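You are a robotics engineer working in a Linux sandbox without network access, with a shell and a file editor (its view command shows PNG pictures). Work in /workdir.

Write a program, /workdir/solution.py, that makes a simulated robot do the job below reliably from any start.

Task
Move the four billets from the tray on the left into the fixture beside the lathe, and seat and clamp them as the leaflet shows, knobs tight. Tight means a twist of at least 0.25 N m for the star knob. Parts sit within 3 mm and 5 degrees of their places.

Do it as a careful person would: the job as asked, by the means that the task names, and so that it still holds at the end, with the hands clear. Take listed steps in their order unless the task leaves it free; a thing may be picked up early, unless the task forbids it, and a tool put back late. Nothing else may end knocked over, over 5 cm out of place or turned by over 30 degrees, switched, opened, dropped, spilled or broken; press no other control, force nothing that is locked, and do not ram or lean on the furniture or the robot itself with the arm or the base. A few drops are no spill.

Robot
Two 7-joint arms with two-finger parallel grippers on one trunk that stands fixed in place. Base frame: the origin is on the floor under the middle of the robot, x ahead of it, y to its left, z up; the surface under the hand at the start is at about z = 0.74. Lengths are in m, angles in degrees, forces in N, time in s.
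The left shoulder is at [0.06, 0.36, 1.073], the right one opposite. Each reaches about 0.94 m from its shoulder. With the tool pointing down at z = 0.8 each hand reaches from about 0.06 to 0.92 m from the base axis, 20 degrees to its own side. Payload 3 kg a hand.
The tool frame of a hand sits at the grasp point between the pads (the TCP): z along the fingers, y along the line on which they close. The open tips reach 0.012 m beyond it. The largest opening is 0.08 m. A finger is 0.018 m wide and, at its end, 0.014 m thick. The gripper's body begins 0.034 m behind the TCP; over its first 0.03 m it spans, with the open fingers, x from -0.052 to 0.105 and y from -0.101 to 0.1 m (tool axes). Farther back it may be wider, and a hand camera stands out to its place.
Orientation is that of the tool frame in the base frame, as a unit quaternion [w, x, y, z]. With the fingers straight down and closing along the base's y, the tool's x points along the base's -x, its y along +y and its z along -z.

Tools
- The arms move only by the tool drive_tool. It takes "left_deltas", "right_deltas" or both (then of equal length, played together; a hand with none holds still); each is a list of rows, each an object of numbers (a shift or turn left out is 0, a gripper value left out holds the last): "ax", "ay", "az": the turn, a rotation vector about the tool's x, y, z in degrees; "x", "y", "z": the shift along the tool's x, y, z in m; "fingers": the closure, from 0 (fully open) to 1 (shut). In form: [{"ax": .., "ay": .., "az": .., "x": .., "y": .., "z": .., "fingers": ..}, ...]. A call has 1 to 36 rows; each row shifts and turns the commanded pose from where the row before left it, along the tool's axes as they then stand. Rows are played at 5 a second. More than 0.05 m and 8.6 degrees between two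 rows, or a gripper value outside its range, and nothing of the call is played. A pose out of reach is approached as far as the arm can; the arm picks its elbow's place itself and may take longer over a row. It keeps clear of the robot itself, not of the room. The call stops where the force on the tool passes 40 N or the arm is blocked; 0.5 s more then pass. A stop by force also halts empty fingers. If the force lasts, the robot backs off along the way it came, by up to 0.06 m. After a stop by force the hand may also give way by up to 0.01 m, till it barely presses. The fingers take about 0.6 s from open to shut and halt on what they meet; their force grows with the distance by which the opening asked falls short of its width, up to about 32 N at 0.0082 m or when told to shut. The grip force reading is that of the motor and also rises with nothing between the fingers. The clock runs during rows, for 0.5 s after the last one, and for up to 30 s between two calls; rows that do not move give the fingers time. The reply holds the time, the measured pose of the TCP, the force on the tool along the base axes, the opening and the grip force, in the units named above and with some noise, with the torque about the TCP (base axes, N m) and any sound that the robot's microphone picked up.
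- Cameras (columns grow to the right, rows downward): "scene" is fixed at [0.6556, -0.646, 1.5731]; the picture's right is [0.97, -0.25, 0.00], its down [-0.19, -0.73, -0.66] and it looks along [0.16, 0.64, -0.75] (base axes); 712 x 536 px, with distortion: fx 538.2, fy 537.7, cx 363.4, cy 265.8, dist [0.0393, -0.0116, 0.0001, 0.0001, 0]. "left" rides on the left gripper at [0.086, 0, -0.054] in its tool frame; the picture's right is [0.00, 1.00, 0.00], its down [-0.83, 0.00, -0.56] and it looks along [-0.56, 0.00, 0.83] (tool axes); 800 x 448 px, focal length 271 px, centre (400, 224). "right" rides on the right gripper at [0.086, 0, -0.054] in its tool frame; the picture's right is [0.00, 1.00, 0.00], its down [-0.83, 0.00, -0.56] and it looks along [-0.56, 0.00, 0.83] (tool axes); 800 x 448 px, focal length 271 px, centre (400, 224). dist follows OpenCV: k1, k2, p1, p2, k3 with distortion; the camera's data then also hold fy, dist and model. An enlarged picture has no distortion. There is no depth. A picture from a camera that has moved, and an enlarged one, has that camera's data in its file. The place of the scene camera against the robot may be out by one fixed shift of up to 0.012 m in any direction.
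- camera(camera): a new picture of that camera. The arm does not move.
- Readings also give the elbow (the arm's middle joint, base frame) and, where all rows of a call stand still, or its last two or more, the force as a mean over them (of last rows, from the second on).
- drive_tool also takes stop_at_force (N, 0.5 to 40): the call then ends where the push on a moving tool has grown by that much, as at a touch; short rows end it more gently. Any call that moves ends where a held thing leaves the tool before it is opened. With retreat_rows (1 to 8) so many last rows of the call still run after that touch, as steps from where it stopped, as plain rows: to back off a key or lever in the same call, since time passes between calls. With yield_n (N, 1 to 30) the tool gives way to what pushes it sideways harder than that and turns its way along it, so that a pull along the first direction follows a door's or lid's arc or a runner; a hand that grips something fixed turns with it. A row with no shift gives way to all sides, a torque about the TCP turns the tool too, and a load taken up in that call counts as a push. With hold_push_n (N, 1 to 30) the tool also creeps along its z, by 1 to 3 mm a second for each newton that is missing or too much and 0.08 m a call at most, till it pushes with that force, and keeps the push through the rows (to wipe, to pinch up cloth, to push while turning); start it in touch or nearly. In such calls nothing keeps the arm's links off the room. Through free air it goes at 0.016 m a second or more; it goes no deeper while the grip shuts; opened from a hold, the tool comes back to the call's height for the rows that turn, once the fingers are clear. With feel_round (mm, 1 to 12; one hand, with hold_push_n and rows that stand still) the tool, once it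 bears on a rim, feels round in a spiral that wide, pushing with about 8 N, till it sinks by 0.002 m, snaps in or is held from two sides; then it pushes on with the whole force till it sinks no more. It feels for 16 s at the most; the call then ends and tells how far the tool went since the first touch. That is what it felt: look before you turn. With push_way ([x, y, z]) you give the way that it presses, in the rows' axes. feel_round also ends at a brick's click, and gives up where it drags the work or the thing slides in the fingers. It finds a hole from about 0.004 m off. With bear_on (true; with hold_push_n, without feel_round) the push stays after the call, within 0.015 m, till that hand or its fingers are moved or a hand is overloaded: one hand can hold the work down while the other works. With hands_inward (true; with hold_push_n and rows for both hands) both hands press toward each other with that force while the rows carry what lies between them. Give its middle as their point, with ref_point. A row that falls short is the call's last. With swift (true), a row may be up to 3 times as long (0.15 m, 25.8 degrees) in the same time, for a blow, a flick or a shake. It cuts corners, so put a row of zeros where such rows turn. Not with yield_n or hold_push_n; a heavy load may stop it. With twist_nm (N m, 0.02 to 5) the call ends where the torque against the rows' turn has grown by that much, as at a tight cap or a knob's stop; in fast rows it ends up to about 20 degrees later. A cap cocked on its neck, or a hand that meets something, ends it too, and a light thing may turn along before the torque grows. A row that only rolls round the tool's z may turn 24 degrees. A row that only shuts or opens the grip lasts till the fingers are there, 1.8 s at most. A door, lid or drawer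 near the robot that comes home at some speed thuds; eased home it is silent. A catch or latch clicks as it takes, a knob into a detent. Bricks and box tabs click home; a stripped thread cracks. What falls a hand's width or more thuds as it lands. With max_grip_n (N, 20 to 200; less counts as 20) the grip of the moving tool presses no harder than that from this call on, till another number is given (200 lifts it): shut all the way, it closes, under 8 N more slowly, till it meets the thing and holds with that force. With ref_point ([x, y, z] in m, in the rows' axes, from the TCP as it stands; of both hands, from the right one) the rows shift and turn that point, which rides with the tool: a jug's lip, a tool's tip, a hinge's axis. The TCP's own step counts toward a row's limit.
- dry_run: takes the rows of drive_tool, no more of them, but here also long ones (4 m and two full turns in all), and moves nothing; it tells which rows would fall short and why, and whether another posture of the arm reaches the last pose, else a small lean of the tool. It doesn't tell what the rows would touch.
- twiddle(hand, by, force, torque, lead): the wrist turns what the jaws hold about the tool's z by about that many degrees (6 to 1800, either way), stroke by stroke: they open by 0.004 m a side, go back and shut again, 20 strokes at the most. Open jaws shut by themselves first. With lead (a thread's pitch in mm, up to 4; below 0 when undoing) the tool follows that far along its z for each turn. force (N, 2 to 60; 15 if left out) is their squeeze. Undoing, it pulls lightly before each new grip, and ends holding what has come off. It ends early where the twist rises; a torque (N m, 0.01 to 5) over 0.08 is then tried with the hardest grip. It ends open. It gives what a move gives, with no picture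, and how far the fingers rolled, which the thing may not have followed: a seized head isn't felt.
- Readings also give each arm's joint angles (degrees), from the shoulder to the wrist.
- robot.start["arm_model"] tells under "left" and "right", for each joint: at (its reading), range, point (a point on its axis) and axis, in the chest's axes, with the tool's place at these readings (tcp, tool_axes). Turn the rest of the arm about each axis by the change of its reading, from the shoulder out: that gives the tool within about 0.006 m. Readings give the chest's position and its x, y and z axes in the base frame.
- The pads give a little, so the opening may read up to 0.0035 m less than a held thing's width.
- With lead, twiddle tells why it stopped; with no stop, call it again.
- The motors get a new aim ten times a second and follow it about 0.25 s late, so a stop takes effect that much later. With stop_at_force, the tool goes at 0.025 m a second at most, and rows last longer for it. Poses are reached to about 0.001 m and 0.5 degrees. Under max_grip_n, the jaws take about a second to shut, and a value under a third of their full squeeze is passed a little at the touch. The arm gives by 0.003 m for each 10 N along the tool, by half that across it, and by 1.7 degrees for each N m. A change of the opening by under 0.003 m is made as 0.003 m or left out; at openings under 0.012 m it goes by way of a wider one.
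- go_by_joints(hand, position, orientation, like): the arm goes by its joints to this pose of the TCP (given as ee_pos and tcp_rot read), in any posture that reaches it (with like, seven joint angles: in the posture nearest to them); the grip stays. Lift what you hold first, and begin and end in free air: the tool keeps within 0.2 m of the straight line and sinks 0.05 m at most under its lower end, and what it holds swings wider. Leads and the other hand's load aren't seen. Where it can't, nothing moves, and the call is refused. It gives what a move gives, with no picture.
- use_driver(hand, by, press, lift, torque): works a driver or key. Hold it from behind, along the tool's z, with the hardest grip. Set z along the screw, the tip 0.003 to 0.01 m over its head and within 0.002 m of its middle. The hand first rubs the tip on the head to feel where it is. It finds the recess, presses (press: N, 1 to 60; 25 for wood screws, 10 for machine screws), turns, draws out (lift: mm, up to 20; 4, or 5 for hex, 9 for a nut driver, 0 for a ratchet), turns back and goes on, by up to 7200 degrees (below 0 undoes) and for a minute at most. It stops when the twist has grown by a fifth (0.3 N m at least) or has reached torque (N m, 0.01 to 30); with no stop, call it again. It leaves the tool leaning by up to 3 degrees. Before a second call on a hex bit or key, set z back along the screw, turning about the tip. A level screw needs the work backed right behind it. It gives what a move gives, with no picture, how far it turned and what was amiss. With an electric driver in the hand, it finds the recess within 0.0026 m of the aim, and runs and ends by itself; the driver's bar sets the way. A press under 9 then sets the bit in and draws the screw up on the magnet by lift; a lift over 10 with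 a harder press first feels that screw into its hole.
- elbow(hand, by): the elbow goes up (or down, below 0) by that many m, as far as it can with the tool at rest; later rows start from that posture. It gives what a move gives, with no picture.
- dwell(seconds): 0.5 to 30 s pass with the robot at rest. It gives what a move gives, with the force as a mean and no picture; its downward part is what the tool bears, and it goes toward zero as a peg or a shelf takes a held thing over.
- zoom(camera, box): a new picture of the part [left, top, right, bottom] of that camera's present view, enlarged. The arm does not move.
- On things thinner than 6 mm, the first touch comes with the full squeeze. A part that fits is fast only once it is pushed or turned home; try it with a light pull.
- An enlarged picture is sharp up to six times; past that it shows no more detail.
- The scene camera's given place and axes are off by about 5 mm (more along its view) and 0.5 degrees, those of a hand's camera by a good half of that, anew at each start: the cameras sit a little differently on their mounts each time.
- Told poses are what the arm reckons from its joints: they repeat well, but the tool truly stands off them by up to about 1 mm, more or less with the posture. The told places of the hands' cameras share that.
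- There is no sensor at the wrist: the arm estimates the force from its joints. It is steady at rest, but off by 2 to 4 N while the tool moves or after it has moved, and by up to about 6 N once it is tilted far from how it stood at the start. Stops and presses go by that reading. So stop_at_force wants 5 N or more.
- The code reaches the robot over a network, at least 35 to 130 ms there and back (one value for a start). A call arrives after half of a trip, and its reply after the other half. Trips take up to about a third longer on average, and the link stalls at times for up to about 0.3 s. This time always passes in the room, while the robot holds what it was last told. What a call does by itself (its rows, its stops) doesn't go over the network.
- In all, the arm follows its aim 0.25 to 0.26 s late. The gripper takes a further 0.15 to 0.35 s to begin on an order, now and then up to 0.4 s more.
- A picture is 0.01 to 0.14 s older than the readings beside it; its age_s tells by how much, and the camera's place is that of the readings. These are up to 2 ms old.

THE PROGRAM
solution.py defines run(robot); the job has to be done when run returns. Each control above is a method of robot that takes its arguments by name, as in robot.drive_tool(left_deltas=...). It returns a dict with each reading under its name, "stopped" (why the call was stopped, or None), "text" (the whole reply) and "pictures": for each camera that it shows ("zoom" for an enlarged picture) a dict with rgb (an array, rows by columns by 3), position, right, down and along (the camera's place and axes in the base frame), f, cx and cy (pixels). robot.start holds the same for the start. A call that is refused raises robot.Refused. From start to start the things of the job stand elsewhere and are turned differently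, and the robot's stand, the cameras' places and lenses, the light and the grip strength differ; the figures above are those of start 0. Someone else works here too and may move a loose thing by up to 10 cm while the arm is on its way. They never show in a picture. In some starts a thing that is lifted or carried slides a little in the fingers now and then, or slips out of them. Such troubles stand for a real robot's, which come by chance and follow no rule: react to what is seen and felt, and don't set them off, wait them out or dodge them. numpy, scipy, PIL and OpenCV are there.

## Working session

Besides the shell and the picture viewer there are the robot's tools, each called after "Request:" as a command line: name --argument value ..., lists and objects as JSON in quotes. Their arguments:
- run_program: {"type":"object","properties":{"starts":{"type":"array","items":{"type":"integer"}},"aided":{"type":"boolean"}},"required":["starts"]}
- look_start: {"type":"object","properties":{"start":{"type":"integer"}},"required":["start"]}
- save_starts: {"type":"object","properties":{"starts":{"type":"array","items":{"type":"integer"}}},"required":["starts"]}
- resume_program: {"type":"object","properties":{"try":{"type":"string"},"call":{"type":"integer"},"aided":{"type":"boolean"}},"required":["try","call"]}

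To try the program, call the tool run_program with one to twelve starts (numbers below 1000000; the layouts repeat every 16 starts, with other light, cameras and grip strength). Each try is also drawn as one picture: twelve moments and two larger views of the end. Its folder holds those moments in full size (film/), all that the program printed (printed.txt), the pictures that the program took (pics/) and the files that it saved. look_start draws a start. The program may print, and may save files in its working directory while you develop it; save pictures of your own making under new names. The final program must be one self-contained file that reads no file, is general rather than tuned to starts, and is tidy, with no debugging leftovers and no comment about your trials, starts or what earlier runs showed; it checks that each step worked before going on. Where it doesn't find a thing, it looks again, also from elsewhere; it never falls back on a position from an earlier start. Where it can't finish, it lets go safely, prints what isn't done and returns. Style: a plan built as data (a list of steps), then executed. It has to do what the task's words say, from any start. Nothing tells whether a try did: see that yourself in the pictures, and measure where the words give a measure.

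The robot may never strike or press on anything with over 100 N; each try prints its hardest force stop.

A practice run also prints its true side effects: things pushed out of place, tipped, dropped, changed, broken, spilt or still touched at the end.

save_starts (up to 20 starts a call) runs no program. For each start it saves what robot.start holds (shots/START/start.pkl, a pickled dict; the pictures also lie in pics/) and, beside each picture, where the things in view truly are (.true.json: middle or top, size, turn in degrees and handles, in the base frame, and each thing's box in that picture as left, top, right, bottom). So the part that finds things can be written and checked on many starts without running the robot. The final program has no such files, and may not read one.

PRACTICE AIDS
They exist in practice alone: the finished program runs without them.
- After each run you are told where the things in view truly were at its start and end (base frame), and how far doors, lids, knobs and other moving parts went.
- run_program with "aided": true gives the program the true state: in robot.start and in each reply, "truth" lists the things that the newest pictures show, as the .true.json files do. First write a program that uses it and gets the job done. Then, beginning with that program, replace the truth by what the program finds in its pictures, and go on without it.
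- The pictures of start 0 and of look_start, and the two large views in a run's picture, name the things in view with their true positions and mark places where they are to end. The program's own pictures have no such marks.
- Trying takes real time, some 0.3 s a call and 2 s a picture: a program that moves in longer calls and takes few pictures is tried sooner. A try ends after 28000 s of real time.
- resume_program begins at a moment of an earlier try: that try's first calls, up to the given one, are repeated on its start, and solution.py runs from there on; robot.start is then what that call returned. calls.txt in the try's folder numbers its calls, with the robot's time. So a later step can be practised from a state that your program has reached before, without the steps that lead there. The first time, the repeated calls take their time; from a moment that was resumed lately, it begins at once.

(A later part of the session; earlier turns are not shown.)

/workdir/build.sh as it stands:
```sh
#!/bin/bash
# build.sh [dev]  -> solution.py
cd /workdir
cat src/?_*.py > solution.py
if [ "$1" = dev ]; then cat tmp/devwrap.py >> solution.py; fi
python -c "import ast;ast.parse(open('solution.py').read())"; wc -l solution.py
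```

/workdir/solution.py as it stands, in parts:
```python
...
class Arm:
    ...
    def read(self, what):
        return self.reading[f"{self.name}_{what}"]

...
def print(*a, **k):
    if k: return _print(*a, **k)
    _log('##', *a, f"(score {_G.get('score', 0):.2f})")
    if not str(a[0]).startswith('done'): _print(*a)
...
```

```bash
cd /workdir && cat src/f_bench.py
```

```text
# ---------------------------------------------------------------- the bench

CELL, TILE, SIGHT_RANGE = 0.006, 0.06, 0.55
TRIES, RIVALS = 28, 4  # guesses that are fitted in the search for a part, and of those at one place in one posture
AMPLE = 0.016  # more room than this is not measured
LOW_CLUTTER = 0.02  # the height of tray rims and the like
LOW_CARRY = 0.04  # a part that is lifted this far passes over a bush or a knob
BOARD_SLOPE, BOARD_HEIGHT = 2.8, 0.27  # of the standing leaflet


@dataclass(eq=False)
class Thing:
    part: Part
    pose: np.ndarray
    seated: bool = False

    @property
    def skin(self):
        return apply(self.pose, self.part.shape.skin)

    def gap(self, points):
        return gaps(self.part.shape.solids, self.pose, points).min(initial=np.inf)


def spins(part):
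    """Turns about its own axis that the jaws don't tell apart, though a picture does."""
    return turns(15)[:4] if part is KNOB else [UPRIGHT]


def right_way_up(pictures, pose, screens):
    """A strap's pose or the overturned one, whichever has its feet where the pictures are brighter than the bar."""
    def shine(pose, picture):
        feet, bar = (apply(pose, np.vstack([at + ring(0.002, 6) for at in FEET * share]) - depth * UP)
                     for share, depth in ((1, 0.017), (0.5, 0.014)))
        facing = max(unit(pose[:3, 3] - picture.eye) @ pose[:3, 2] - 0.2, 0)
        gain = np.log(picture.colours(feet).mean(1) + 0.02) - np.log(picture.colours(bar).mean(1) + 0.02)
        return facing * ((gain - 0.6) * picture.shows(feet, screens) * picture.shows(bar, screens)).sum()

    return max((pose, pose @ frame((0, 0, -0.014), roll=180)), key=lambda pose: sum(shine(pose, each) for each in pictures))


def unspun(part, pose, like):
    """A measured pose, turned about the part's own axis to be like another, where the jaws don't mind that turn."""
    return pose if part is STRAP else pose @ frame(heading=-bearing((inverse(like) @ pose)[:3, 0]))


def looseness(part, level):
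    """How far the fit of a part may stray from where it is thought to be."""
    tip = 0 if level else 8
    return [0.005, 0.005, 0.004, tip, tip, 8 if part.period or tip else 0]


def tipped(part, pose):
    """A part's pose, tipped every way about its middle."""
    middle = frame(part.shape.middle)
    return [pose @ middle @ frame(tilt=tilt, roll=roll) @ spin @ inverse(middle)
            for tilt, roll, _ in grid(*[steps(24, 8)] * 2) if np.hypot(tilt, roll) < 26 for spin in spins(part)]


def measure(pictures, part, pose, screens):
    """The likeness and the pose of a part near a pose; that it is tipped or raised has to show clearly."""
    plain = locate(pictures, part.shape, pose @ spins(part), grid(*[steps(0.008, 0.001)] * 2), screens,
                   looseness(part, level=lean(pose) < 0.5))
    free = locate(pictures, part.shape, tipped(part, pose), grid(*[steps(0.008, 0.002)] * 2, np.arange(-3, 13, 3) / 1000),
                  screens, looseness(part, level=False))
    return free if free[0] > plain[0] + CLEARLY else plain


def depth_in(mask):
    """How far each cell of a chart lies within a mask."""
    return CELL * cv2.distanceTransform(np.uint8(mask), cv2.DIST_L2, 5)


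def large_patches(mask):
    """The patches of a chart that are larger than any part, filled out to their convex hulls."""
    filled = np.zeros(mask.shape, np.uint8)
    for outline in cv2.findContours(np.uint8(mask), cv2.RETR_EXTERNAL, cv2.CHAIN_APPROX_SIMPLE)[0]:
        if cv2.contourArea(outline) * CELL ** 2 > 0.007:
            cv2.fillConvexPoly(filled, cv2.convexHull(outline), 1)
    return filled


class Bench:
    """What is known of the bench: the fixture, the parts, and where the top is bare."""

    def __init__(self, fixture):
        self.fixture, self.things = fixture, []
        self.bumps, self.dead_ends = [], []  # points that a hand has met, and hand poses to which there was no way
        self.level = fixture[2, 3] - PLATE[2]
        xs, ys = fixture[0, 3] + steps(0.3, CELL), fixture[1, 3] + steps(0.6, CELL)
        self.cells = grid(xs, ys, [self.level]).reshape(len(xs), len(ys), 3)
        self.tiles = apply(fixture, grid(steps(0.24, TILE), steps(0.54, TILE)))
        self.seen, self.bare, self.pale = np.zeros((3, len(xs), len(ys)), bool)
        self.top = np.ones(self.seen.shape)
        self.clutter = self.boards = np.zeros((0, 3))

    def others(self, thing):
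        return [other for other in self.things if other is not thing]

    def loose(self, part):
        """The loose parts of a kind; only those that lie on the fixture, if any do."""
        things = [thing for thing in self.things if thing.part is part and not thing.seated]
        return [thing for thing in things if self.over_plate(thing.skin.mean(0))] or things

    def nearest(self, pose):
        return min(self.things, key=lambda thing: distance(thing.pose, pose))

    def screens(self, but=None):
        return [(FIXTURE.solids, self.fixture)] + [(thing.part.shape.solids, thing.pose) for thing in self.others(but)]

    def obstacles(self, but=None):
        return np.vstack([apply(self.fixture, FIXTURE.skin), self.boards, *self.bumps] + [thing.skin for thing in self.others(but)])

    def missing(self, part):
        needed = sum(step.action == "seat" and step.part is part for step in PLAN)
        return needed - sum(thing.part is part for thing in self.things)

    def over_plate(self, point):
        return (np.abs(apply(inverse(self.fixture), point)[:2]) < np.array(PLATE[:2]) / 2).all()

    def resting(self, part, spot, posture):
        """The pose of a part that lies on the bench, or on the fixture, with its middle over a spot."""
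        height = self.level + self.over_plate(spot) * PLATE[2] - apply(posture, part.shape.skin)[:, 2].min()
        return moved(posture, (*(spot - apply(posture, part.shape.middle))[:2], height))

    def coloured(self, pictures, part, pose):
        """Whether the upward faces of a part at a pose have its colour in any of the pictures."""
        faces = apply(pose, part.shape.coat[part.shape.normals @ pose[2, :3] > 0.6])
        seen = [(picture, faces[picture.shows(faces, self.screens())]) for picture in pictures]
        return any(len(points) > 5 and picture.has(part.colour, points).mean() > 0.55 for picture, points in seen)

    def places(self, picture, part, spots, posture, stand):
        """Poses of a part in a posture, each with the shifts at which the picture has something of its colour."""
        shifts, probes = grid(*[steps(TILE / 2, 0.002)] * 2), ring(part.grips[0].width / 2 - 0.003, 8)
        period = part.period if abs(posture[2, 2]) > 0.99 else 360
        for spot in spots[np.linalg.norm(spots - picture.eye, axis=1) < SIGHT_RANGE]:
            crown = (*spot[:2], stand + apply(self.resting(part, spot, posture), part.shape.skin)[:, 2].max())
            likely = shifts[picture.has(part.colour, crown + shifts[:, None] + probes).mean(1) > 0.3]
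            likely = likely[(self.inland(spot + likely) > 0) & picture.shows(crown + likely, self.screens()[1:])]
            for heading in range(0, period or 1, 6) if len(likely) else ():
                yield raised(self.resting(part, spot, frame(heading=heading) @ posture), stand), likely

    def seats(self, part):
        """Poses of a part that has fallen into one of its seats or stuck there, each with a few shifts."""
        shifts = grid(*[steps(0.004, 0.002)] * 2, np.arange(0, part.travel + 0.002, 0.002))
        for step, (tilt, roll), spin in itertools.product(PLAN, grid(*[steps(6, 6)] * 2)[:, :2], spins(part)):
            if step.part is part:
                yield step.seat(self.fixture) @ frame(tilt=tilt, roll=roll) @ spin, shifts

    def search(self, pictures, part, places, level):
        """Yields, while a part of this kind is missing, the likeliest ones that each picture shows at its places."""
        guesses, tried = [], []
        for picture, candidates in zip(pictures, places) if self.missing(part) else ():
            for pose, shifts in candidates:
                each = picture.agreement(part.shape, pose, [], shifts, most=70)
                scores = np.zeros(1) if each is None else each.mean(1)
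                guesses += [(scores[best], moved(pose, shifts[best])) for best in np.argsort(-scores)[:9]
                            if scores[best] > max(0.85 * scores.max(), 0.7 * LIKELY)]
        for _, pose in sorted(guesses, key=first, reverse=True):
            rivals = [other for other in tried if distance(other, pose) < 0.035 and abs(lean(other) - lean(pose)) < 20]
            if (len(tried) < TRIES and len(rivals) < RIVALS
                    and not any(np.allclose(pose, other, atol=0.006) for other in rivals)
                    and self.plausible(pictures, part, pose, 0.01, 0.6 * LIKELY)):
                tried.append(pose)
        fits = [locate(pictures, part.shape, [pose], NO_SHIFT, self.screens(), looseness(part, level)) if level
                else measure(pictures, part, pose, self.screens()) for pose in tried]
        for _, pose in sorted(fits, key=first, reverse=True):
            if self.missing(part) and self.plausible(pictures, part, pose, 0.004, LIKELY):
                yield Thing(part, pose)

    def plausible(self, pictures, part, pose, give, least):
        return (self.vacant(part, pose, give) and self.coloured(pictures, part, pose)
                and (likeness(pictures, part.shape, pose, self.screens()) or 0) > least)

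    def vacant(self, part, pose, give):
        """Whether a part could be at a pose without reaching further than this into the bench or another thing."""
        skin, middle = apply(pose, part.shape.skin), apply(pose, [part.shape.middle])
        sockets = apply(self.fixture, [(*at[:2], 0) for at in (*POCKETS.values(), *STUDS.values())])
        if abs(pose[2, 2]) > 0.85 and cdist(middle[:, :2], sockets[:, :2]).min() < 0.012:
            return all(thing.part is not part or distance(thing.pose, pose) > 0.02 for thing in self.things)
        return (self.inland(middle).all() and skin[:, 2].min() > self.level - give
                and all(gaps(solids, at, np.vstack([skin, middle])).min() > -give for solids, at in self.screens()))

    def take_stock(self, pictures):
        """Adds the parts that stand as they were laid out."""
        for part in PARTS:
            places = [self.places(picture, part, self.tiles, UPRIGHT, part.stands[0]) for picture in pictures]
            for thing in self.search(pictures, part, places, level=True):
                self.things.append(thing)

    def forget(self, pictures, near):
        """Drops the loose parts near these spots, and those that the pictures don't bear out."""
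        for thing in [thing for thing in self.things if not thing.seated]:
            score = likeness(pictures, thing.part.shape, thing.pose, self.screens(thing))
            if score is not None and (score < 0.8 * LIKELY or any(np.hypot(*(thing.pose[:3, 3] - spot)[:2]) < 0.03 for spot in near)):
                self.things.remove(thing)

    def strays(self, pictures, spot):
        """Yields missing parts that the pictures show round a spot, in any posture."""
        spots = self.tiles[abs(self.tiles - spot).max(1) < 0.25]
        for part in PARTS:
            ways = [(UPRIGHT, stand) for stand in part.stands] + [(posture, 0.002) for posture in part.falls]
            places = [itertools.chain(self.seats(part), *[self.places(picture, part, spots, *way) for way in ways])
                      for picture in pictures]
            yield from self.search(pictures, part, places, level=False)

    def chart(self, pictures):
        """Marks where the pictures show bare wood, low clutter and standing boards."""
        cells = self.cells.reshape(-1, 3)
        seen, bare, pale = np.zeros((3, len(cells)), bool)
        for picture in pictures:
            shown, tone = picture.shows(cells, self.screens()), picture.colours(cells) / WOOD + 1e-3
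            seen |= shown
            bare |= shown & (tone.max(1) < 1.22 * tone.min(1)) & (tone.min(1) > 0.4) & (tone.max(1) < 1.6)
            pale |= shown & picture.has(PALE, cells)
        for known, news in ((self.seen, seen), (self.bare, bare), (self.pale, pale)):
            known.flat[seen] = news[seen]
        taken = cv2.morphologyEx(np.uint8(self.seen & ~self.bare), cv2.MORPH_OPEN, np.ones((2, 2)), anchor=(0, 0))
        rims = (cv2.dilate(taken, None) > 0) & (cv2.dilate(np.uint8(self.bare), None, iterations=2) > 0)
        self.clutter = self.cells[self.seen & ~self.bare & rims] + LOW_CLUTTER * UP
        board = cv2.morphologyEx(np.uint8(self.pale), cv2.MORPH_OPEN, np.ones((3, 3)))
        board = large_patches(cv2.morphologyEx(board, cv2.MORPH_CLOSE, np.ones((11, 11))))
        inset = depth_in(board)
        self.boards = (self.cells + np.minimum(BOARD_SLOPE * inset, BOARD_HEIGHT)[..., None] * UP)[inset > 0.015]
        wood = cv2.erode(large_patches(self.bare), None, iterations=4, borderValue=0)
        self.top = depth_in(wood > cv2.dilate(board, None, iterations=2))

    def inland(self, points):
        """How far points lie within that part of the bench's top where a part can be."""
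        return map_coordinates(self.top, (points - self.cells[0, 0]).T[:2] / CELL, order=0)

    def free_spots(self, arms, but):
        """A few bare spots that both arms reach, with room round them and well away from the bench's edge."""
        cells = self.cells.reshape(-1, 3)
        room = depth_in(self.bare).ravel()
        for solids, pose in self.screens(but):
            room = np.minimum(room, gaps(solids, raised(pose, -0.01), cells))
        farthest = np.max([np.linalg.norm((cells - arm.shoulder)[:, :2], axis=1) for arm in arms], 0)
        merit = 1 + np.minimum(room, 0.065) + np.minimum(self.inland(cells), 0.09) - 0.5 * np.maximum(farthest - 0.72, 0)
        merit[room < 0.04] = 0
        spots = []
        while len(spots) < 4 and merit.max() > 0:
            spots.append(cells[merit.argmax()])
            merit[np.linalg.norm(cells - spots[-1], axis=1) < 0.08] = 0
        return spots

    def gap(self, shape, pose, points):
        """The room between a shape at a pose and the nearest of these points or the bench."""
        skin = apply(pose, shape.skin)
        low, high = skin.min(0), skin.max(0)
        for axis in (2, 1, 0):
            points = points.compress((points[:, axis] > low[axis] - AMPLE) & (points[:, axis] < high[axis] + AMPLE), 0)
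        return gaps(shape.solids, pose, points).min(initial=low[2] - self.level)

    def arm_gap(self, arm, hand, pose, points):
        wrist = arm.wrist(pose)
        nearest = cdist([wrist], points).min(initial=wrist[2] - self.level)
        return min(self.gap(hand, pose, points), nearest - WRIST_RADIUS)

    def ways(self, arm, goal):
        """Yields corners of ways up, across and down to a goal; first those that keep a load low and off the edge."""
        low, high = sorted((arm.pose[2, 3], goal[2, 3]))
        heights = [*np.arange(high, high + 0.25, 0.015), *np.arange(high - 0.015, low - 0.015, -0.015)]
        draws = sorted(itertools.product((0, 0.07, 0.14, 0.21), repeat=2), key=sum)
        margins, lifts = ((0.04, 0.0), (LOW_CARRY, np.inf)) if arm.load else ([0.0], [np.inf])
        for margin, height, lift, draw in itertools.product(margins, heights, lifts, draws):
            ends = (raised(arm.pose, np.clip(height - arm.pose[2, 3], 0, lift)),
                    raised(goal, max(height - goal[2, 3], 0)))
            inner = [arm.drawn_in(end, by) for end, by in zip(ends, draw)]
            if all(self.inland(corner[None, :3, 3]) >= margin for corner, by in zip(inner, draw) if by):
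                yield [ends[0], *inner, ends[1]]

    def route(self, arm, goal):
        """Corners of the first way to a goal that stays in reach and clear of everything."""
        load = arm.load
        hand, points = Hand(arm.read("grip_width")), np.vstack([self.obstacles(load and load.thing), self.clutter])
        for corners in self.ways(arm, goal):
            ends = min(arm.slack(corners[0]), arm.slack(corners[-1]), 0.01)
            path = corners[:1] + [pose for a, b in zip(corners, corners[1:]) for pose in arm.line(a, b, 0.015)]
            carried = [(load.thing.part.shape, pose @ load.held) for pose in path if load]
            if (arm.slack(np.array(path)).min() > max(ends - 0.001, min(arm.slack(arm.pose) - 0.005, 0))
                    and all(self.arm_gap(arm, hand, pose, points) > 0.015 for pose in path)
                    and all(self.gap(shape, pose, points) > 0.015 for shape, pose in carried)):
                return corners + [goal]
        self.dead_ends.append(goal)
        raise Trouble(f"the {arm.name} arm has no free way")
```

```bash
cd /workdir && cat src/h_job.py
```

```text
# ---------------------------------------------------------------- doing the job

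TABLE_HEIGHT = 0.74
FIXTURE_VIEWS = [(0.24, 65, -5), (0.28, 0, 15), (0.26, 0, -20), (0.24, -60, -10), (0.24, -115, 0)]  # away, swing, tilt
SURVEY_VIEWS = [(0.36, 0, -15), (0.30, -50, -15), (0.32, 45, -10), (0.26, -10, 5), (0.30, -100, -20)]
CLOSE_VIEWS = [(0.225, swing, -10) for swing in (0, -45, 45, -90)]  # they keep the hand above the tallest part
ATTEMPTS = 12
ABOVE_STUDS = 0.095  # over the plate; from there no stud hides a held part from the camera
HOLD_SPREAD = [0.0025, 0.0018, 0.002, 0.5, 1.5, 3]


class Job:
    def __init__(self, robot):
        self.robot = robot
        self.arms = [Arm(robot, "right"), Arm(robot, "left")]
        self.bench = None
        self.views = itertools.cycle(SURVEY_VIEWS)
        self.focus = None  # where the part in work was last known to be
        self.done = 0  # steps of the plan

    # ---- getting about

    def go(self, arm, goal):
        for each in self.arms:
            if each is not arm or each.wound() > 50 and not each.load:
                self.park(each)
        self.go_alone(arm, goal)

    def park(self, arm):
        if distance(arm.pose, arm.rest) > 0.01:
            self.go_alone(arm, arm.rest)
        if arm.wound() > 15:
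            arm.unwind()

    def go_alone(self, arm, goal):
        up, *across, down = self.bench.route(arm, goal) if self.bench else [arm.pose, goal, goal]
        arm.travel((up, 0.08), *[(corner, 0.08 if arm.load else 0.22) for corner in across], (down, 0.08))

    def go_to_look(self, arm, viewpoint):
        """The fingers are in the camera's way unless they are wide open."""
        self.go(arm, viewpoint)
        if arm.read("grip_width") < OPENING - 0.003:
            arm.set_fingers(OPENING)
        return arm

    def view(self, arm, target, view):
        return self.go_to_look(arm, arm.viewpoint(target, *view)).look()

    def nearest_arm(self, spot):
        return min(self.arms, key=lambda arm: np.linalg.norm(arm.shoulder - spot))

    # ---- finding things

    def find_fixture(self):
        height = TABLE_HEIGHT + PLATE[2]
        at_start = (arm.picture(self.robot.start["pictures"][arm.name]) for arm in self.arms)
        elsewhere = (self.view(arm, np.array([0.75, aside * arm.side, height]), view)
                     for view in SURVEY_VIEWS[:3] for arm in self.arms for aside in (0.1, 0.35))
        for picture in itertools.chain(at_start, elsewhere):
            fixture = find_fixture(picture, height)
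            if fixture is not None:
                return fixture
        raise Trouble("the fixture is nowhere to be seen")

    def calibrate(self, arm, rough):
        """Finds the fixture exactly, together with the place and the colour cast of the arm's camera."""
        for extra in (0.0, 0.04):
            pictures = [self.view(arm, rough[:3, 3], (away + extra, swing, tilt)) for away, swing, tilt in FIXTURE_VIEWS]
            fixture = reconcile(pictures, rough)
            if all((likeness([picture], FIXTURE, fixture, []) or 0) > LIKELY for picture in pictures):
                around = apply(fixture, ring(0.17, 72) - PLATE[2] * UP)
                wood = np.vstack([picture.colours(around)[picture.shows(around, [(FIXTURE.solids, fixture)])]
                                  for picture in pictures])
                arm.fixture, arm.mount, arm.balance = fixture, pictures[0].mount, arm.balance * WOOD / np.median(wood, 0)
                for picture in pictures:
                    picture.balance = arm.balance
                return pictures
        raise Trouble(f"the {arm.name} camera's pictures of the fixture do not agree")

    def side_of(self, arm):
        return self.bench.fixture[:3, 3] + (0, 0.27 * arm.side, -0.01)

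    def prepare(self):
        rough = self.find_fixture()
        self.focus = rough[:3, 3]
        close, wide = [], []
        for arm in self.arms:
            close += self.calibrate(arm, rough)
            self.bench = Bench(arm.fixture)
            wide += [self.view(arm, self.side_of(arm), view) for view in SURVEY_VIEWS[:2]]
        self.bench.take_stock(wide)
        self.bench.chart(close + wide)
        self.look_round([])

    def look_round(self, spots):
        """Takes stock anew at these spots, and then elsewhere for as long as any part is missing."""
        bench = self.bench
        elsewhere = [self.side_of(arm) for arm in self.arms] + [bench.fixture[:3, 3]]
        for count, spot in enumerate(spots + elsewhere):
            if count >= len(spots) and not any(bench.missing(part) for part in PARTS):
                return
            pictures = [self.view(self.nearest_arm(spot), spot, next(self.views)) for _ in range(2)]
            bench.forget(pictures, near=spots[count:])
            for thing in bench.strays(pictures, spot):
                bench.things.append(thing)
                self.sees(self.close_in(thing).look(), thing, pictures)
            bench.chart(pictures)

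    def close_in(self, thing):
        """The nearest arm, once it is where its camera has the clearest sight of a thing."""
        def covered(pose):
            screens = [(Hand(OPENING).in_view, pose), *self.bench.screens(thing)]
            return round(sum(hidden(*screen, apply(pose, CAMERA), thing.skin).mean() for screen in screens), 1)

        arm = self.nearest_arm(thing.pose[:3, 3])
        return self.go_to_look(arm, min((arm.viewpoint(thing.pose[:3, 3], *view) for view in CLOSE_VIEWS), key=covered))

    def sees(self, picture, thing, earlier=()):
        """Measures a thing that should lie near where it is thought to be; forgets it if it does not.
        One that only earlier pictures from afar vouch for has to show plainly."""
        screens, part = self.bench.screens(thing), thing.part
        _, thing.pose = measure([picture, *earlier], part, thing.pose, screens)
        if earlier and part is STRAP:
            thing.pose = right_way_up([picture, *earlier], thing.pose, screens)
        self.bench.things.remove(thing)
        score = likeness([picture], part.shape, thing.pose, screens) or 0.0
        if self.bench.plausible([picture], part, thing.pose, 0.004, LIKELY) if earlier else score > 0.9 * LIKELY:
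            self.bench.things.append(thing)
        return thing in self.bench.things

    def check_on(self, picture, thing):
        if not self.sees(picture, thing):
            raise Trouble(f"the {thing.part.name} is not where it should be")

    def check_hold(self, arm):
        """Measures how the part sits in the jaws; gives the shift by which the same picture corrects the fixture."""
        move, hand, picture = arm.load, arm.measured(), arm.look()
        part, screens = move.thing.part, self.bench.screens(move.thing)
        slides = np.arange(-0.004, 0.012, 0.0005)[:, None] * -hand[2, :3]
        poses = hand @ move.held @ spins(part)
        score, pose = locate([picture], part.shape, poses, slides, screens, HOLD_SPREAD, hand[:3, :3])
        if score < 0.8 * LIKELY:
            raise Trouble(f"the {part.name} does not sit in the jaws as it should")
        move.held = inverse(hand) @ unspun(part, pose, hand @ move.held)
        fixture = fit([picture], FIXTURE, arm.fixture, screens[1:] + [(part.shape.solids, pose)], [0.002] * 3 + [0] * 3)
        return (fixture - arm.fixture)[:3, 3]

    def is_at(self, arm, thing, step):
        self.check_on(arm.look(), thing)
        seat = step.seat(arm.fixture)
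        askew = wrapped(angles(thing.pose)[0] - angles(seat)[0], 180) if thing.part is STRAP else 0
        return distance(thing.pose, seat) < 0.0028 and lean(thing.pose) < 4 and abs(askew) < 4

    # ---- moving parts

    def reach_for(self, arm, grasp, thing):
        """Brings the open hand to a part, and remembers the place of anything that it meets instead."""
        arm.settle(stand_off(grasp, thing, 0.025))
        if arm.feel(grasp, 10) > 0.003:
            tips = grid([0], (arm.read("grip_width") / 2 + 0.007) * np.array([-1, 1]), [-0.012])
            self.bench.bumps.append(apply(arm.measured(), tips))
            raise Trouble(f"the hand met something on its way to the {thing.part.name}")
        arm.travel((grasp, 0.03))

    def take(self, move):
        """Tells whether the thing was still there to be taken as planned."""
        arm, thing, part = move.arm, move.thing, move.thing.part
        thing.pose, self.focus = move.start, move.start[:3, 3]
        arm.set_fingers(move.width + SPARE_TO_TAKE)
        self.go(arm, stand_off(move.start @ inverse(move.held), thing, 0.05))
        picture = arm.look()
        if likeness([picture], part.shape, thing.pose, self.bench.screens(thing)) is not None:
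            self.check_on(picture, thing)
        found = unspun(part, thing.pose, move.start)
        if distance(found, move.start) > 0.004 or np.linalg.norm(turn_of(inverse(found) @ move.start)) > 6:
            return False
        self.reach_for(arm, found @ inverse(move.held), thing)
        if abs(arm.set_fingers(0) - move.width) > 0.004:
            raise Trouble(f"the jaws did not close on the {part.name}")
        arm.load = move
        self.bench.bumps.clear()
        return True

    def lower(self, move):
        """Brings the held part over its target, lines it up and lowers it."""
        arm, part = move.arm, move.thing.part
        travel = part.travel - part.drop if move.final else 0.004
        for _ in range(3):
            put = move.target @ inverse(move.held)
            above = arm.fixture[2, 3] + ABOVE_STUDS - put[2, 3] if move.final else LOW_CARRY
            self.go(arm, raised(put, max(travel + 0.008, above)))
            self.focus = move.target[:3, 3]
            shift = self.check_hold(arm)
            put = moved(move.target, shift * move.final) @ inverse(move.held)
            hand = Hand(move.width + SPARE_TO_LET_GO)
            if arm.slack(put) < 0 or self.bench.arm_gap(arm, hand, put, self.bench.obstacles(move.thing)) < -0.002:
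                raise Trouble(f"the {part.name} has slid too far in the jaws")
            arm.travel((raised(put, travel + 0.003), 0.08))
            arm.settle(arm.pose)
            there = arm.ease_down(put)
            if abs(arm.read("grip_width") - move.width) > 0.004:
                raise Trouble(f"the {part.name} has slipped out")
            if there or not move.final:
                return
            arm.travel((raised(arm.pose, put[2, 3] + travel + 0.008 - arm.pose[2, 3]), 0.03))
        raise Trouble(f"the {part.name} does not go in")

    def let_go(self, arm, pose):
        thing = arm.load.thing
        arm.set_fingers(arm.load.width + SPARE_TO_LET_GO)
        thing.pose, arm.load = pose, None
        arm.travel((stand_off(arm.pose, thing, 0.05), 0.06))

    def shift(self, move):
        """Makes a move; tells whether its thing was there to be taken."""
        if not self.take(move):
            return False
        self.lower(move)
        if move.pull.any():
            self.draw_in(move)
        else:
            self.let_go(move.arm, move.rest)
        return True

    def seat(self, step):
        """Makes one move toward seating a part; tells whether it is seated."""
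        part, seat = step.part, step.seat(self.bench.fixture)
        loose = self.bench.loose(part)
        if not loose:
            raise Trouble(f"no {part.name} is to be seen")
        thing = min(loose, key=lambda thing: distance(thing.pose, seat))
        if distance(thing.pose, seat) < 0.004:
            thing.seated = self.is_at(self.close_in(thing), thing, step)
            if thing.seated:
                return True
        goals = [Goal(arm, raised(step.seat(arm.fixture), part.drop), step.seat(arm.fixture), True, np.zeros(3)) for arm in self.arms]
        move = next_move(self.bench, self.arms, loose, goals)
        if not move:
            self.make_way(thing)
        elif self.shift(move) and move.final:
            move.thing.seated = self.is_at(move.arm, move.thing, step)
            return move.thing.seated
        return False

    def tighten(self, step):
        """Runs a knob down its stud, stroke by stroke, and pulls it up; tells whether it ends tight on its strap."""
        thing = self.bench.nearest(step.seat(self.bench.fixture))
        if thing.part is not KNOB:
            raise Trouble("no star knob is to be seen on the stud")
        arm, grip = self.nearest_arm(thing.pose[:3, 3]), KNOB.grips[0]
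        self.focus = middle = step.seat(arm.fixture)[:3, 3] - grip.depth * UP
        begin, third, end = (frame(middle - share * STROKE_LEAD * UP, bearing(middle - arm.shoulder) + (0.5 - share) * STROKE,
                                   STROKE_TILT) for share in (0, 0.4, 1))
        arm.set_fingers(grip.width + SPARE_TO_TAKE)
        self.go(arm, raised(begin, 0.04))
        self.reach_for(arm, begin, thing)
        idle, resisted, twist = [], False, 0.0
        while twist < SURE_TWIST and len(idle) < STROKES:
            arm.settle(begin)
            idle.append(arm.read("moment")[2])
            if abs(arm.set_fingers(0) - grip.width) > 0.004:
                raise Trouble("the jaws did not close on the star knob")
            twist = arm.pull_up(third, np.mean(idle)) if resisted else 0.0
            resisted = not resisted and arm.follow(arm.line(begin, end, 0.01), twist_nm=SURE_TWIST)
            arm.set_fingers(grip.width + SPARE_TO_TAKE)
        arm.travel((raised(arm.pose, 0.05), 0.06))
        thing.pose = step.seat(arm.fixture)
        thing.seated = self.is_at(arm, thing, step)
        return thing.seated and twist >= SURE_TWIST

    # ---- when things go wrong

    def make_way(self, thing):
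        """Does something about a part that no hand can bring to its place."""
        bench = self.bench
        goals = list(hooks(bench, self.arms, thing))
        if move := goals and next_move(bench, self.arms, bench.loose(STRAP), goals, stops=1):
            self.shift(move)
            return
        clamped = any(other.seated for other in bench.things if other.part is KNOB)
        known, bench.things = bench.things, [other for other in bench.things if other.seated and clamped]
        blocked, bench.things = move_aside(bench, self.arms, [thing]), known
        if not (blocked and self.dig_out(thing, clamped)):
            bench.bumps.clear()
            bench.things.remove(thing)
            raise Trouble(f"no hand can bring a {thing.part.name} to its place")

    def draw_in(self, move):
        """Pulls the bush that the held strap is hooked into, puts the strap down and looks where the bush is now."""
        arm, thing = move.arm, self.bench.nearest(move.target @ inverse(HOOK))
        arm.feel(moved(arm.pose, move.pull), 15)
        thing.pose = moved(thing.pose, move.pull)
        self.focus = thing.pose[:3, 3]
        arm.travel((raised(arm.pose, 0.03), 0.04))
        self.set_down(arm)
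        self.look_round([thing.pose[:3, 3]])

    def dig_out(self, thing, clamped):
        """Sets a part aside, and before it what is in the way: its loose neighbours, then what was seated last."""
        for _ in range(ATTEMPTS):
            others = sorted((other for other in self.bench.others(thing) if not other.seated and thing.gap(other.skin) < 0.06),
                            key=lambda other: thing.gap(other.skin))
            if self.done and not clamped:
                others.append(self.bench.nearest(PLAN[self.done - 1].seat(self.bench.fixture)))
            move = move_aside(self.bench, self.arms, [thing, *others])
            if not move:
                break
            self.done, move.thing.seated = self.done - move.thing.seated, False
            if self.shift(move) and move.thing is thing:
                return True
        return False

    def free_hands(self):
        """Sets down what a hand still holds, and lifts the hands clear."""
        for arm in self.arms:
            if arm.load and abs(arm.set_fingers(0) - arm.load.width) < 0.004:
                self.set_down(arm)
            elif arm.load:
                self.bench.things.remove(arm.load.thing)
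                self.focus, arm.load = arm.pose[:3, 3], None
            if distance(arm.pose, arm.rest) > 0.01:
                arm.set_fingers(arm.read("grip_width") + SPARE_TO_LET_GO)
                self.park(arm)

    def set_down(self, arm):
        """Puts the held part on a free spot, upright if it can be, or else back where it came from."""
        move = arm.load
        thing, hold = move.thing, inverse(move.held)
        hand, points = Hand(move.width + SPARE_TO_LET_GO), self.bench.obstacles(thing)
        best, put, rest = 0.0, move.start @ hold, move.start
        for postures, worth in zip(thing.part.stopovers, (1.0, 0.01)):
            for goal, _ in stopovers(self.bench, self.arms, thing, postures):
                merit, pose = best_stance(self.bench, arm, hand, stances(thing.part, goal.target, hold[None])[0], points)
                if merit * worth > best:
                    best, put, rest = merit * worth, pose, goal.rest
        self.focus = put[:3, 3]
        self.go(arm, raised(put, 0.015))
        arm.feel(raised(put, -0.003), 7)
        self.let_go(arm, rest)

    def carry_out(self):
        """Works through the plan; after any trouble it frees the hands and looks round before it tries again."""
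        attempts, troubled = [0] * len(PLAN), False
        while self.done < len(PLAN):
            step = PLAN[self.done]
            attempts[self.done] += 1
            if attempts[self.done] > ATTEMPTS:
                raise Trouble(f"could not {step}")
            try:
                if troubled:
                    self.free_hands()
                    self.look_round([self.focus * [1, 1, 0] + self.bench.fixture[2, 3] * UP])
                    troubled = False
                if getattr(self, step.action)(step):
                    self.done += 1
                    self.bench.dead_ends.clear()
                    print(f"done: {step}")
            except Trouble as trouble:
                print(f"{step}: {trouble}")
                troubled = True


def run(robot):
    job = Job(robot)
    try:
        job.prepare()
        job.carry_out()
    except (Trouble, robot.Refused) as trouble:
        print(f"Stopping: {trouble}")
        print("Not done: " + "; ".join(map(str, PLAN[job.done:])))
    for _ in range(3):
        try:
            job.free_hands()
            return
        except (Trouble, robot.Refused) as trouble:
            print(f"The hands are not clear yet: {trouble}")
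```

```bash
cd /workdir && cat tmp/devwrap.py tmp/smoke.py tmp/ed.py
```

```text
# ======================================================== DEV ONLY
import pickle as _pk, time as _tm, traceback as _tb
np.set_printoptions(suppress=True, linewidth=200, precision=1)
_T = open('trace.txt', 'w'); _S = open('looks.pkl', 'wb'); _G = dict(job=None, truth=[], t=0, calls=0, n=0, t0=_tm.time())
def _log(*a): print(f"[{_G['calls']} {_G['t']:.0f}s {_tm.time()-_G['t0']:.0f}r]", *a, file=_T, flush=True)
def _p(pose): return f"{pose[:3,3]*1000} {angles(pose)}"
class _R:
    def __init__(s, r): s.r = r; s.start = r.start; s.Refused = r.Refused
    def __getattr__(s, k):
        def f(**kw):
            _G['calls'] += 1
            out = getattr(s.r, k)(**kw)
            _G['t'] = out.get('time', _G['t']); _G['truth'] = out.get('truth', _G['truth'])
            if out.get('stopped'): _log('   stop', k, out['stopped'][:150])
            if 'sound' in out or 'heard' in out.get('text', '') or 'thud' in out.get('text', ''): _log('   SOUND', out.get('sound') or out['text'][-200:])
            return out
        return f
def _truth(part, pose):
    c = apply(pose, (part.shape.skin.min(0) + part.shape.skin.max(0)) / 2)
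    ts = [t for t in _G['truth'] if t['name'] == part.name]
    if not ts: return ''
    t = min(ts, key=lambda t: np.linalg.norm(t['centre'] - c))
    return f"err {(c - t['centre'])*1000} ttilt {t['tilt']}"
def _wrap(cls, name, after=None, before=None):
    old = getattr(cls, name)
    def new(self, *a, **k):
        if before: before(self, *a, **k)
        r = old(self, *a, **k)
        if after: after(r, self, *a, **k)
        return r
    setattr(cls, name, new)
def _keep(r, arm, shot):
    b = _G['job'].bench; _G['n'] += 1
    meta = {k: v for k, v in shot.items() if k != 'rgb'}
    _pk.dump(dict(n=_G['n'], call=_G['calls'], hand=arm.name, meta=meta, png=cv2.imencode('.png', shot['rgb'])[1], mount=arm.mount, balance=arm.balance,
                  pose=arm.measured(), width=arm.read('grip_width'), fixture=arm.fixture, truth=_G['truth'],
                  load=arm.load and (arm.load.thing.part.name, arm.load.held),
                  things=b and [(t.part.name, t.pose, t.seated) for t in b.things]), _S); _S.flush()
_wrap(Arm, 'picture', _keep)
_wrap(Job, '__init__', lambda r, j, robot: _G.update(job=j))
_wrap(Job, 'calibrate', lambda r, j, arm, rough: _log('cal', arm.name, _p(arm.fixture), 'mount', arm.mount[:3, 3] * 1000, [round(likeness([p], FIXTURE, arm.fixture, []), 2) for p in r]))
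def _stock(r, b, pictures, thorough=False):
    _log('stock', thorough, 'missing', [(p.name, b.missing(p)) for p in PARTS if b.missing(p)])
    for t in b.things:
        if not t.seated and (not thorough or id(t) not in _G.setdefault('known', {})): _G.setdefault('known', {})[id(t)] = t; _log('     ', t.part.name, _p(t.pose), f'lean {lean(t.pose):.0f}', _truth(t.part, t.pose))
_wrap(Bench, 'take_stock', _stock)
def _chart(r, b, pictures): _pk.dump((b.cells, b.seen, b.bare, b.pale, b.clutter, b.boards, b.top), open('chart.pkl', 'wb'))
_wrap(Bench, 'chart', _chart)
_wrap(Bench, 'forget', lambda r, b, pictures, near: _log('stock True', 'missing', [(p.name, b.missing(p)) for p in PARTS if b.missing(p)]))
def _move(j, m):
    pick, put = m.start @ inverse(m.held), m.target @ inverse(m.held)
    _log('MOVE', m.arm.name, m.thing.part.name, 'final' if m.final else 'relay', round(m.merit, 2), f'w{m.width*1000:.0f} lean {lean(m.start):.0f}>{lean(m.target):.0f}', 'pick', _p(pick), f'sl {m.arm.slack(pick)*1000:.0f}', 'put', _p(put), f'sl {m.arm.slack(put)*1000:.0f}')
_wrap(Job, 'take', lambda r, j, m: _log('  took', r, m.arm.read('grip_width'), m.arm.read('grasp_force'), 'q3', round(m.arm.wound())), _move)
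_measure = measure
def measure(*a, **k):
    r = _measure(*a, **k); _G['score'] = r[0]; return r
_locate = locate
def locate(*a, **k):
    r = _locate(*a, **k); _G['score'] = r[0]; return r
_wrap(Job, 'sees', lambda r, j, arm, t, e=(): _log('  seen' if e else '  on', r, t.part.name, f"{_G['score']:.2f}", _p(t.pose), f'lean {lean(t.pose):.0f}', _truth(t.part, t.pose)),
      lambda j, arm, t, e=(): e and _log('  stray', f"{likeness(e, t.part.shape, t.pose, j.bench.screens(t)):.2f}", _p(t.pose)))
_wrap(Job, 'check_hold', lambda r, j, arm: _log('  hold', f"{_G['score']:.2f}", 'loc', r * 1000, 'shift', (arm.load.held - _G['held'])[:3, 3] * 1000, 'turn', Rotation.from_matrix((arm.load.held @ inverse(_G['held']))[:3, :3]).as_rotvec(degrees=True), _truth(arm.load.thing.part, arm.measured() @ arm.load.held)),
      lambda j, arm: _G.update(held=arm.load.held))
_wrap(Arm, 'feel', lambda r, arm, goal, force: _log('  feel', force, 'left', (arm.measured()[:3, 3] - goal[:3, 3]) * 1000, 'F', np.array(arm.read('contact_force'))))
_wrap(Arm, 'pull_up', lambda r, arm, g, idle: _log('  pull_up', round(r, 2), 'idle', round(idle, 2), 'left', round(angles(arm.pose)[0] - angles(g)[0]), 'F', np.array(arm.read('contact_force')), arm.read('grasp_force')))
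_wrap(Arm, 'start_afresh', None, lambda arm: hasattr(arm, 'pose') and _log('   afresh', (arm.measured() - arm.pose)[:3, 3] * 1000, turn_of(inverse(arm.pose) @ arm.measured())))
_wrap(Job, 'is_at', lambda r, j, arm, t, step: _log('  is_at', r, _p(inverse(step.seat(arm.fixture)) @ t.pose)))
def _ease0(arm, goal): _G['c0'] = _G['calls']; _G['n0'] = len(arm.line(arm.pose, goal, 0.0025))
_wrap(Arm, 'ease_down', lambda r, arm, goal: _log('  ease', r, 'probes', _G['calls'] - _G['c0'] - _G['n0'], 'left', (arm.measured()[:3, 3] - goal[:3, 3]) * 1000, 'cmd', (arm.pose[:3, 3] - goal[:3, 3]) * 1000), _ease0)
_wrap(Arm, 'unwind', lambda r, arm: _log('  unwound', arm.name, _G['q'], '->', np.round(arm.read('joint angles'))), lambda arm: _G.update(q=np.round(arm.read('joint angles'))))
_print = print
def print(*a, **k):
    if k: return _print(*a, **k)
    _log('##', *a, f"(score {_G.get('score', 0):.2f})")
    if not str(a[0]).startswith('done'): _print(*a)
_run = run
def run(robot):
    _pk.dump(dict(arm_model=robot.start['arm_model']), open('model.pkl', 'wb'))
    try: _run(_R(robot))
    except SystemExit: pass
    except Exception: _log(_tb.format_exc()); _print(_tb.format_exc()[-900:])
    _print(f"calls {_G['calls']} pics {_G['n']} sim {_G['t']:.0f}s real {_tm.time() - _G['t0']:.0f}s cpu {_tm.process_time():.0f}s mem {__import__('resource').getrusage(0).ru_maxrss // 1024}")
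# runs solution.py against a stub robot until the first picture is asked for
import pickle,os,numpy as np
os.makedirs('/tmp/smoke',exist_ok=True); os.chdir('/tmp/smoke')
class Done(BaseException): pass
class Stub:
    class Refused(Exception): pass
    def __init__(s): s.start=pickle.load(open('/workdir/shots/3/start.pkl','rb')); s.n=0
    def drive_tool(s,**k):
        s.n+=1
        if s.n>1: raise Done
        return dict(s.start,stopped=None)
g={'__name__':'sol'}; exec(open('/workdir/solution.py').read(),g)
try: g['run'](Stub())
except Done: print('smoke ok')
def sub(f,a,b):
    f='/workdir/src/'+f; s=open(f).read(); assert s.count(a)==1,(f,a,s.count(a)); open(f,'w').write(s.replace(a,b))
def between(f,a,b,new):
    f='/workdir/src/'+f; s=open(f).read(); i=s.index(a); j=s.index(b,i) if b else len(s); open(f,'w').write(s[:i]+new+s[j:])
```

```bash
cd /workdir && cp -r src tmp/src_047 && ./build.sh && (python -m pyflakes solution.py || true) && (python -m pycodestyle --max-line-length=120 solution.py || true) ; grep -n '.\{121,\}' src/*.py; python - <<'E'
import ast,re,collections
s=open('/workdir/solution.py').read()
names=collections.Counter(re.findall(r'[A-Za-z_][A-Za-z_0-9]*',s))
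t=ast.parse(s)
for n in ast.walk(t):
    if isinstance(n,(ast.FunctionDef,ast.ClassDef)) and names[n.name]<2: print('unused def',n.name)
    if isinstance(n,ast.Name) and isinstance(n.ctx,ast.Store) and names[n.id]<2: print('unused name',n.id)
    if isinstance(n,ast.Attribute) and isinstance(n.ctx,ast.Store) and names[n.attr]<2: print('unused attr',n.attr)
    if isinstance(n,ast.FunctionDef):
        used={m.id for m in ast.walk(n) if isinstance(m,ast.Name) and isinstance(m.ctx,ast.Load)}
        for a in n.args.args:
            if a.arg not in used and a.arg!='self': print('unused arg',n.name,a.arg)
        for m in ast.walk(n):
            if isinstance(m,ast.Name) and isinstance(m.ctx,ast.Store) and m.id not in used and m.id!='_': print('unused local',n.name,m.id)
        if not ast.get_docstring(n) and n.end_lineno-n.lineno>7: print('no doc',n.name,n.end_lineno-n.lineno)
E
```

```text
1549 solution.py
src/b_shapes.py:104:            cores = [other.solid - (0.003 if other is tier else 0.0003) for other in self.tiers if other.solid is not None]
src/d_vision.py:163:    rows = [np.c_[np.eye(3), -picture.told[:3, :3], pose[:3, 3] - rough[:3, 3]] for picture, score, pose in apart if score > LIKELY]
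src/f_bench.py:39:    return max((pose, pose @ frame((0, 0, -0.014), roll=180)), key=lambda pose: sum(shine(pose, each) for each in pictures))
src/f_bench.py:64:    free = locate(pictures, part.shape, tipped(part, pose), grid(*[steps(0.008, 0.002)] * 2, np.arange(-3, 13, 3) / 1000),
src/f_bench.py:112:        return np.vstack([apply(self.fixture, FIXTURE.skin), self.boards, *self.bumps] + [thing.skin for thing in self.others(but)])
src/f_bench.py:195:            if score is not None and (score < 0.8 * LIKELY or any(np.hypot(*(thing.pose[:3, 3] - spot)[:2]) < 0.03 for spot in near)):
src/f_bench.py:239:        merit = 1 + np.minimum(room, 0.065) + np.minimum(self.inland(cells), 0.09) - 0.5 * np.maximum(farthest - 0.72, 0)
src/g_moves.py:93:                leave, put = best_stance(bench, arm, leaving, puts[index], beside, to_beat / take) if take > to_beat else (0, None)
src/g_moves.py:96:                    best = Move(arm, put @ held, goal.rest, goal.final, goal.pull, to_beat, thing, grip.width, held, pick @ held)
src/g_moves.py:104:        target, rest = raised(bench.resting(thing.part, spot, held), SET_DOWN_GAP), bench.resting(thing.part, spot, free)
src/g_moves.py:124:    """The move that brings one of these things to a goal, or else the first move of a way there; None if there is none."""
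src/h_job.py:68:            pictures = [self.view(arm, rough[:3, 3], (away + extra, swing, tilt)) for away, swing, tilt in FIXTURE_VIEWS]
src/h_job.py:74:                arm.fixture, arm.mount, arm.balance = fixture, pictures[0].mount, arm.balance * WOOD / np.median(wood, 0)
src/h_job.py:236:        goals = [Goal(arm, raised(step.seat(arm.fixture), part.drop), step.seat(arm.fixture), True, np.zeros(3)) for arm in self.arms]
src/h_job.py:252:        begin, third, end = (frame(middle - share * STROKE_LEAD * UP, bearing(middle - arm.shoulder) + (0.5 - share) * STROKE,
src/h_job.py:301:            others = sorted((other for other in self.bench.others(thing) if not other.seated and thing.gap(other.skin) < 0.06),
src/h_job.py:333:                merit, pose = best_stance(self.bench, arm, hand, stances(thing.part, goal.target, hold[None])[0], points)
no doc strap_part 8
no doc run 13
no doc __init__ 17
unused def __str__
no doc __init__ 10
no doc __init__ 10
no doc __init__ 9
no doc find_fixture 9
no doc prepare 10
python3.13: No module named pyflakes
python3.13: No module named pycodestyle
```

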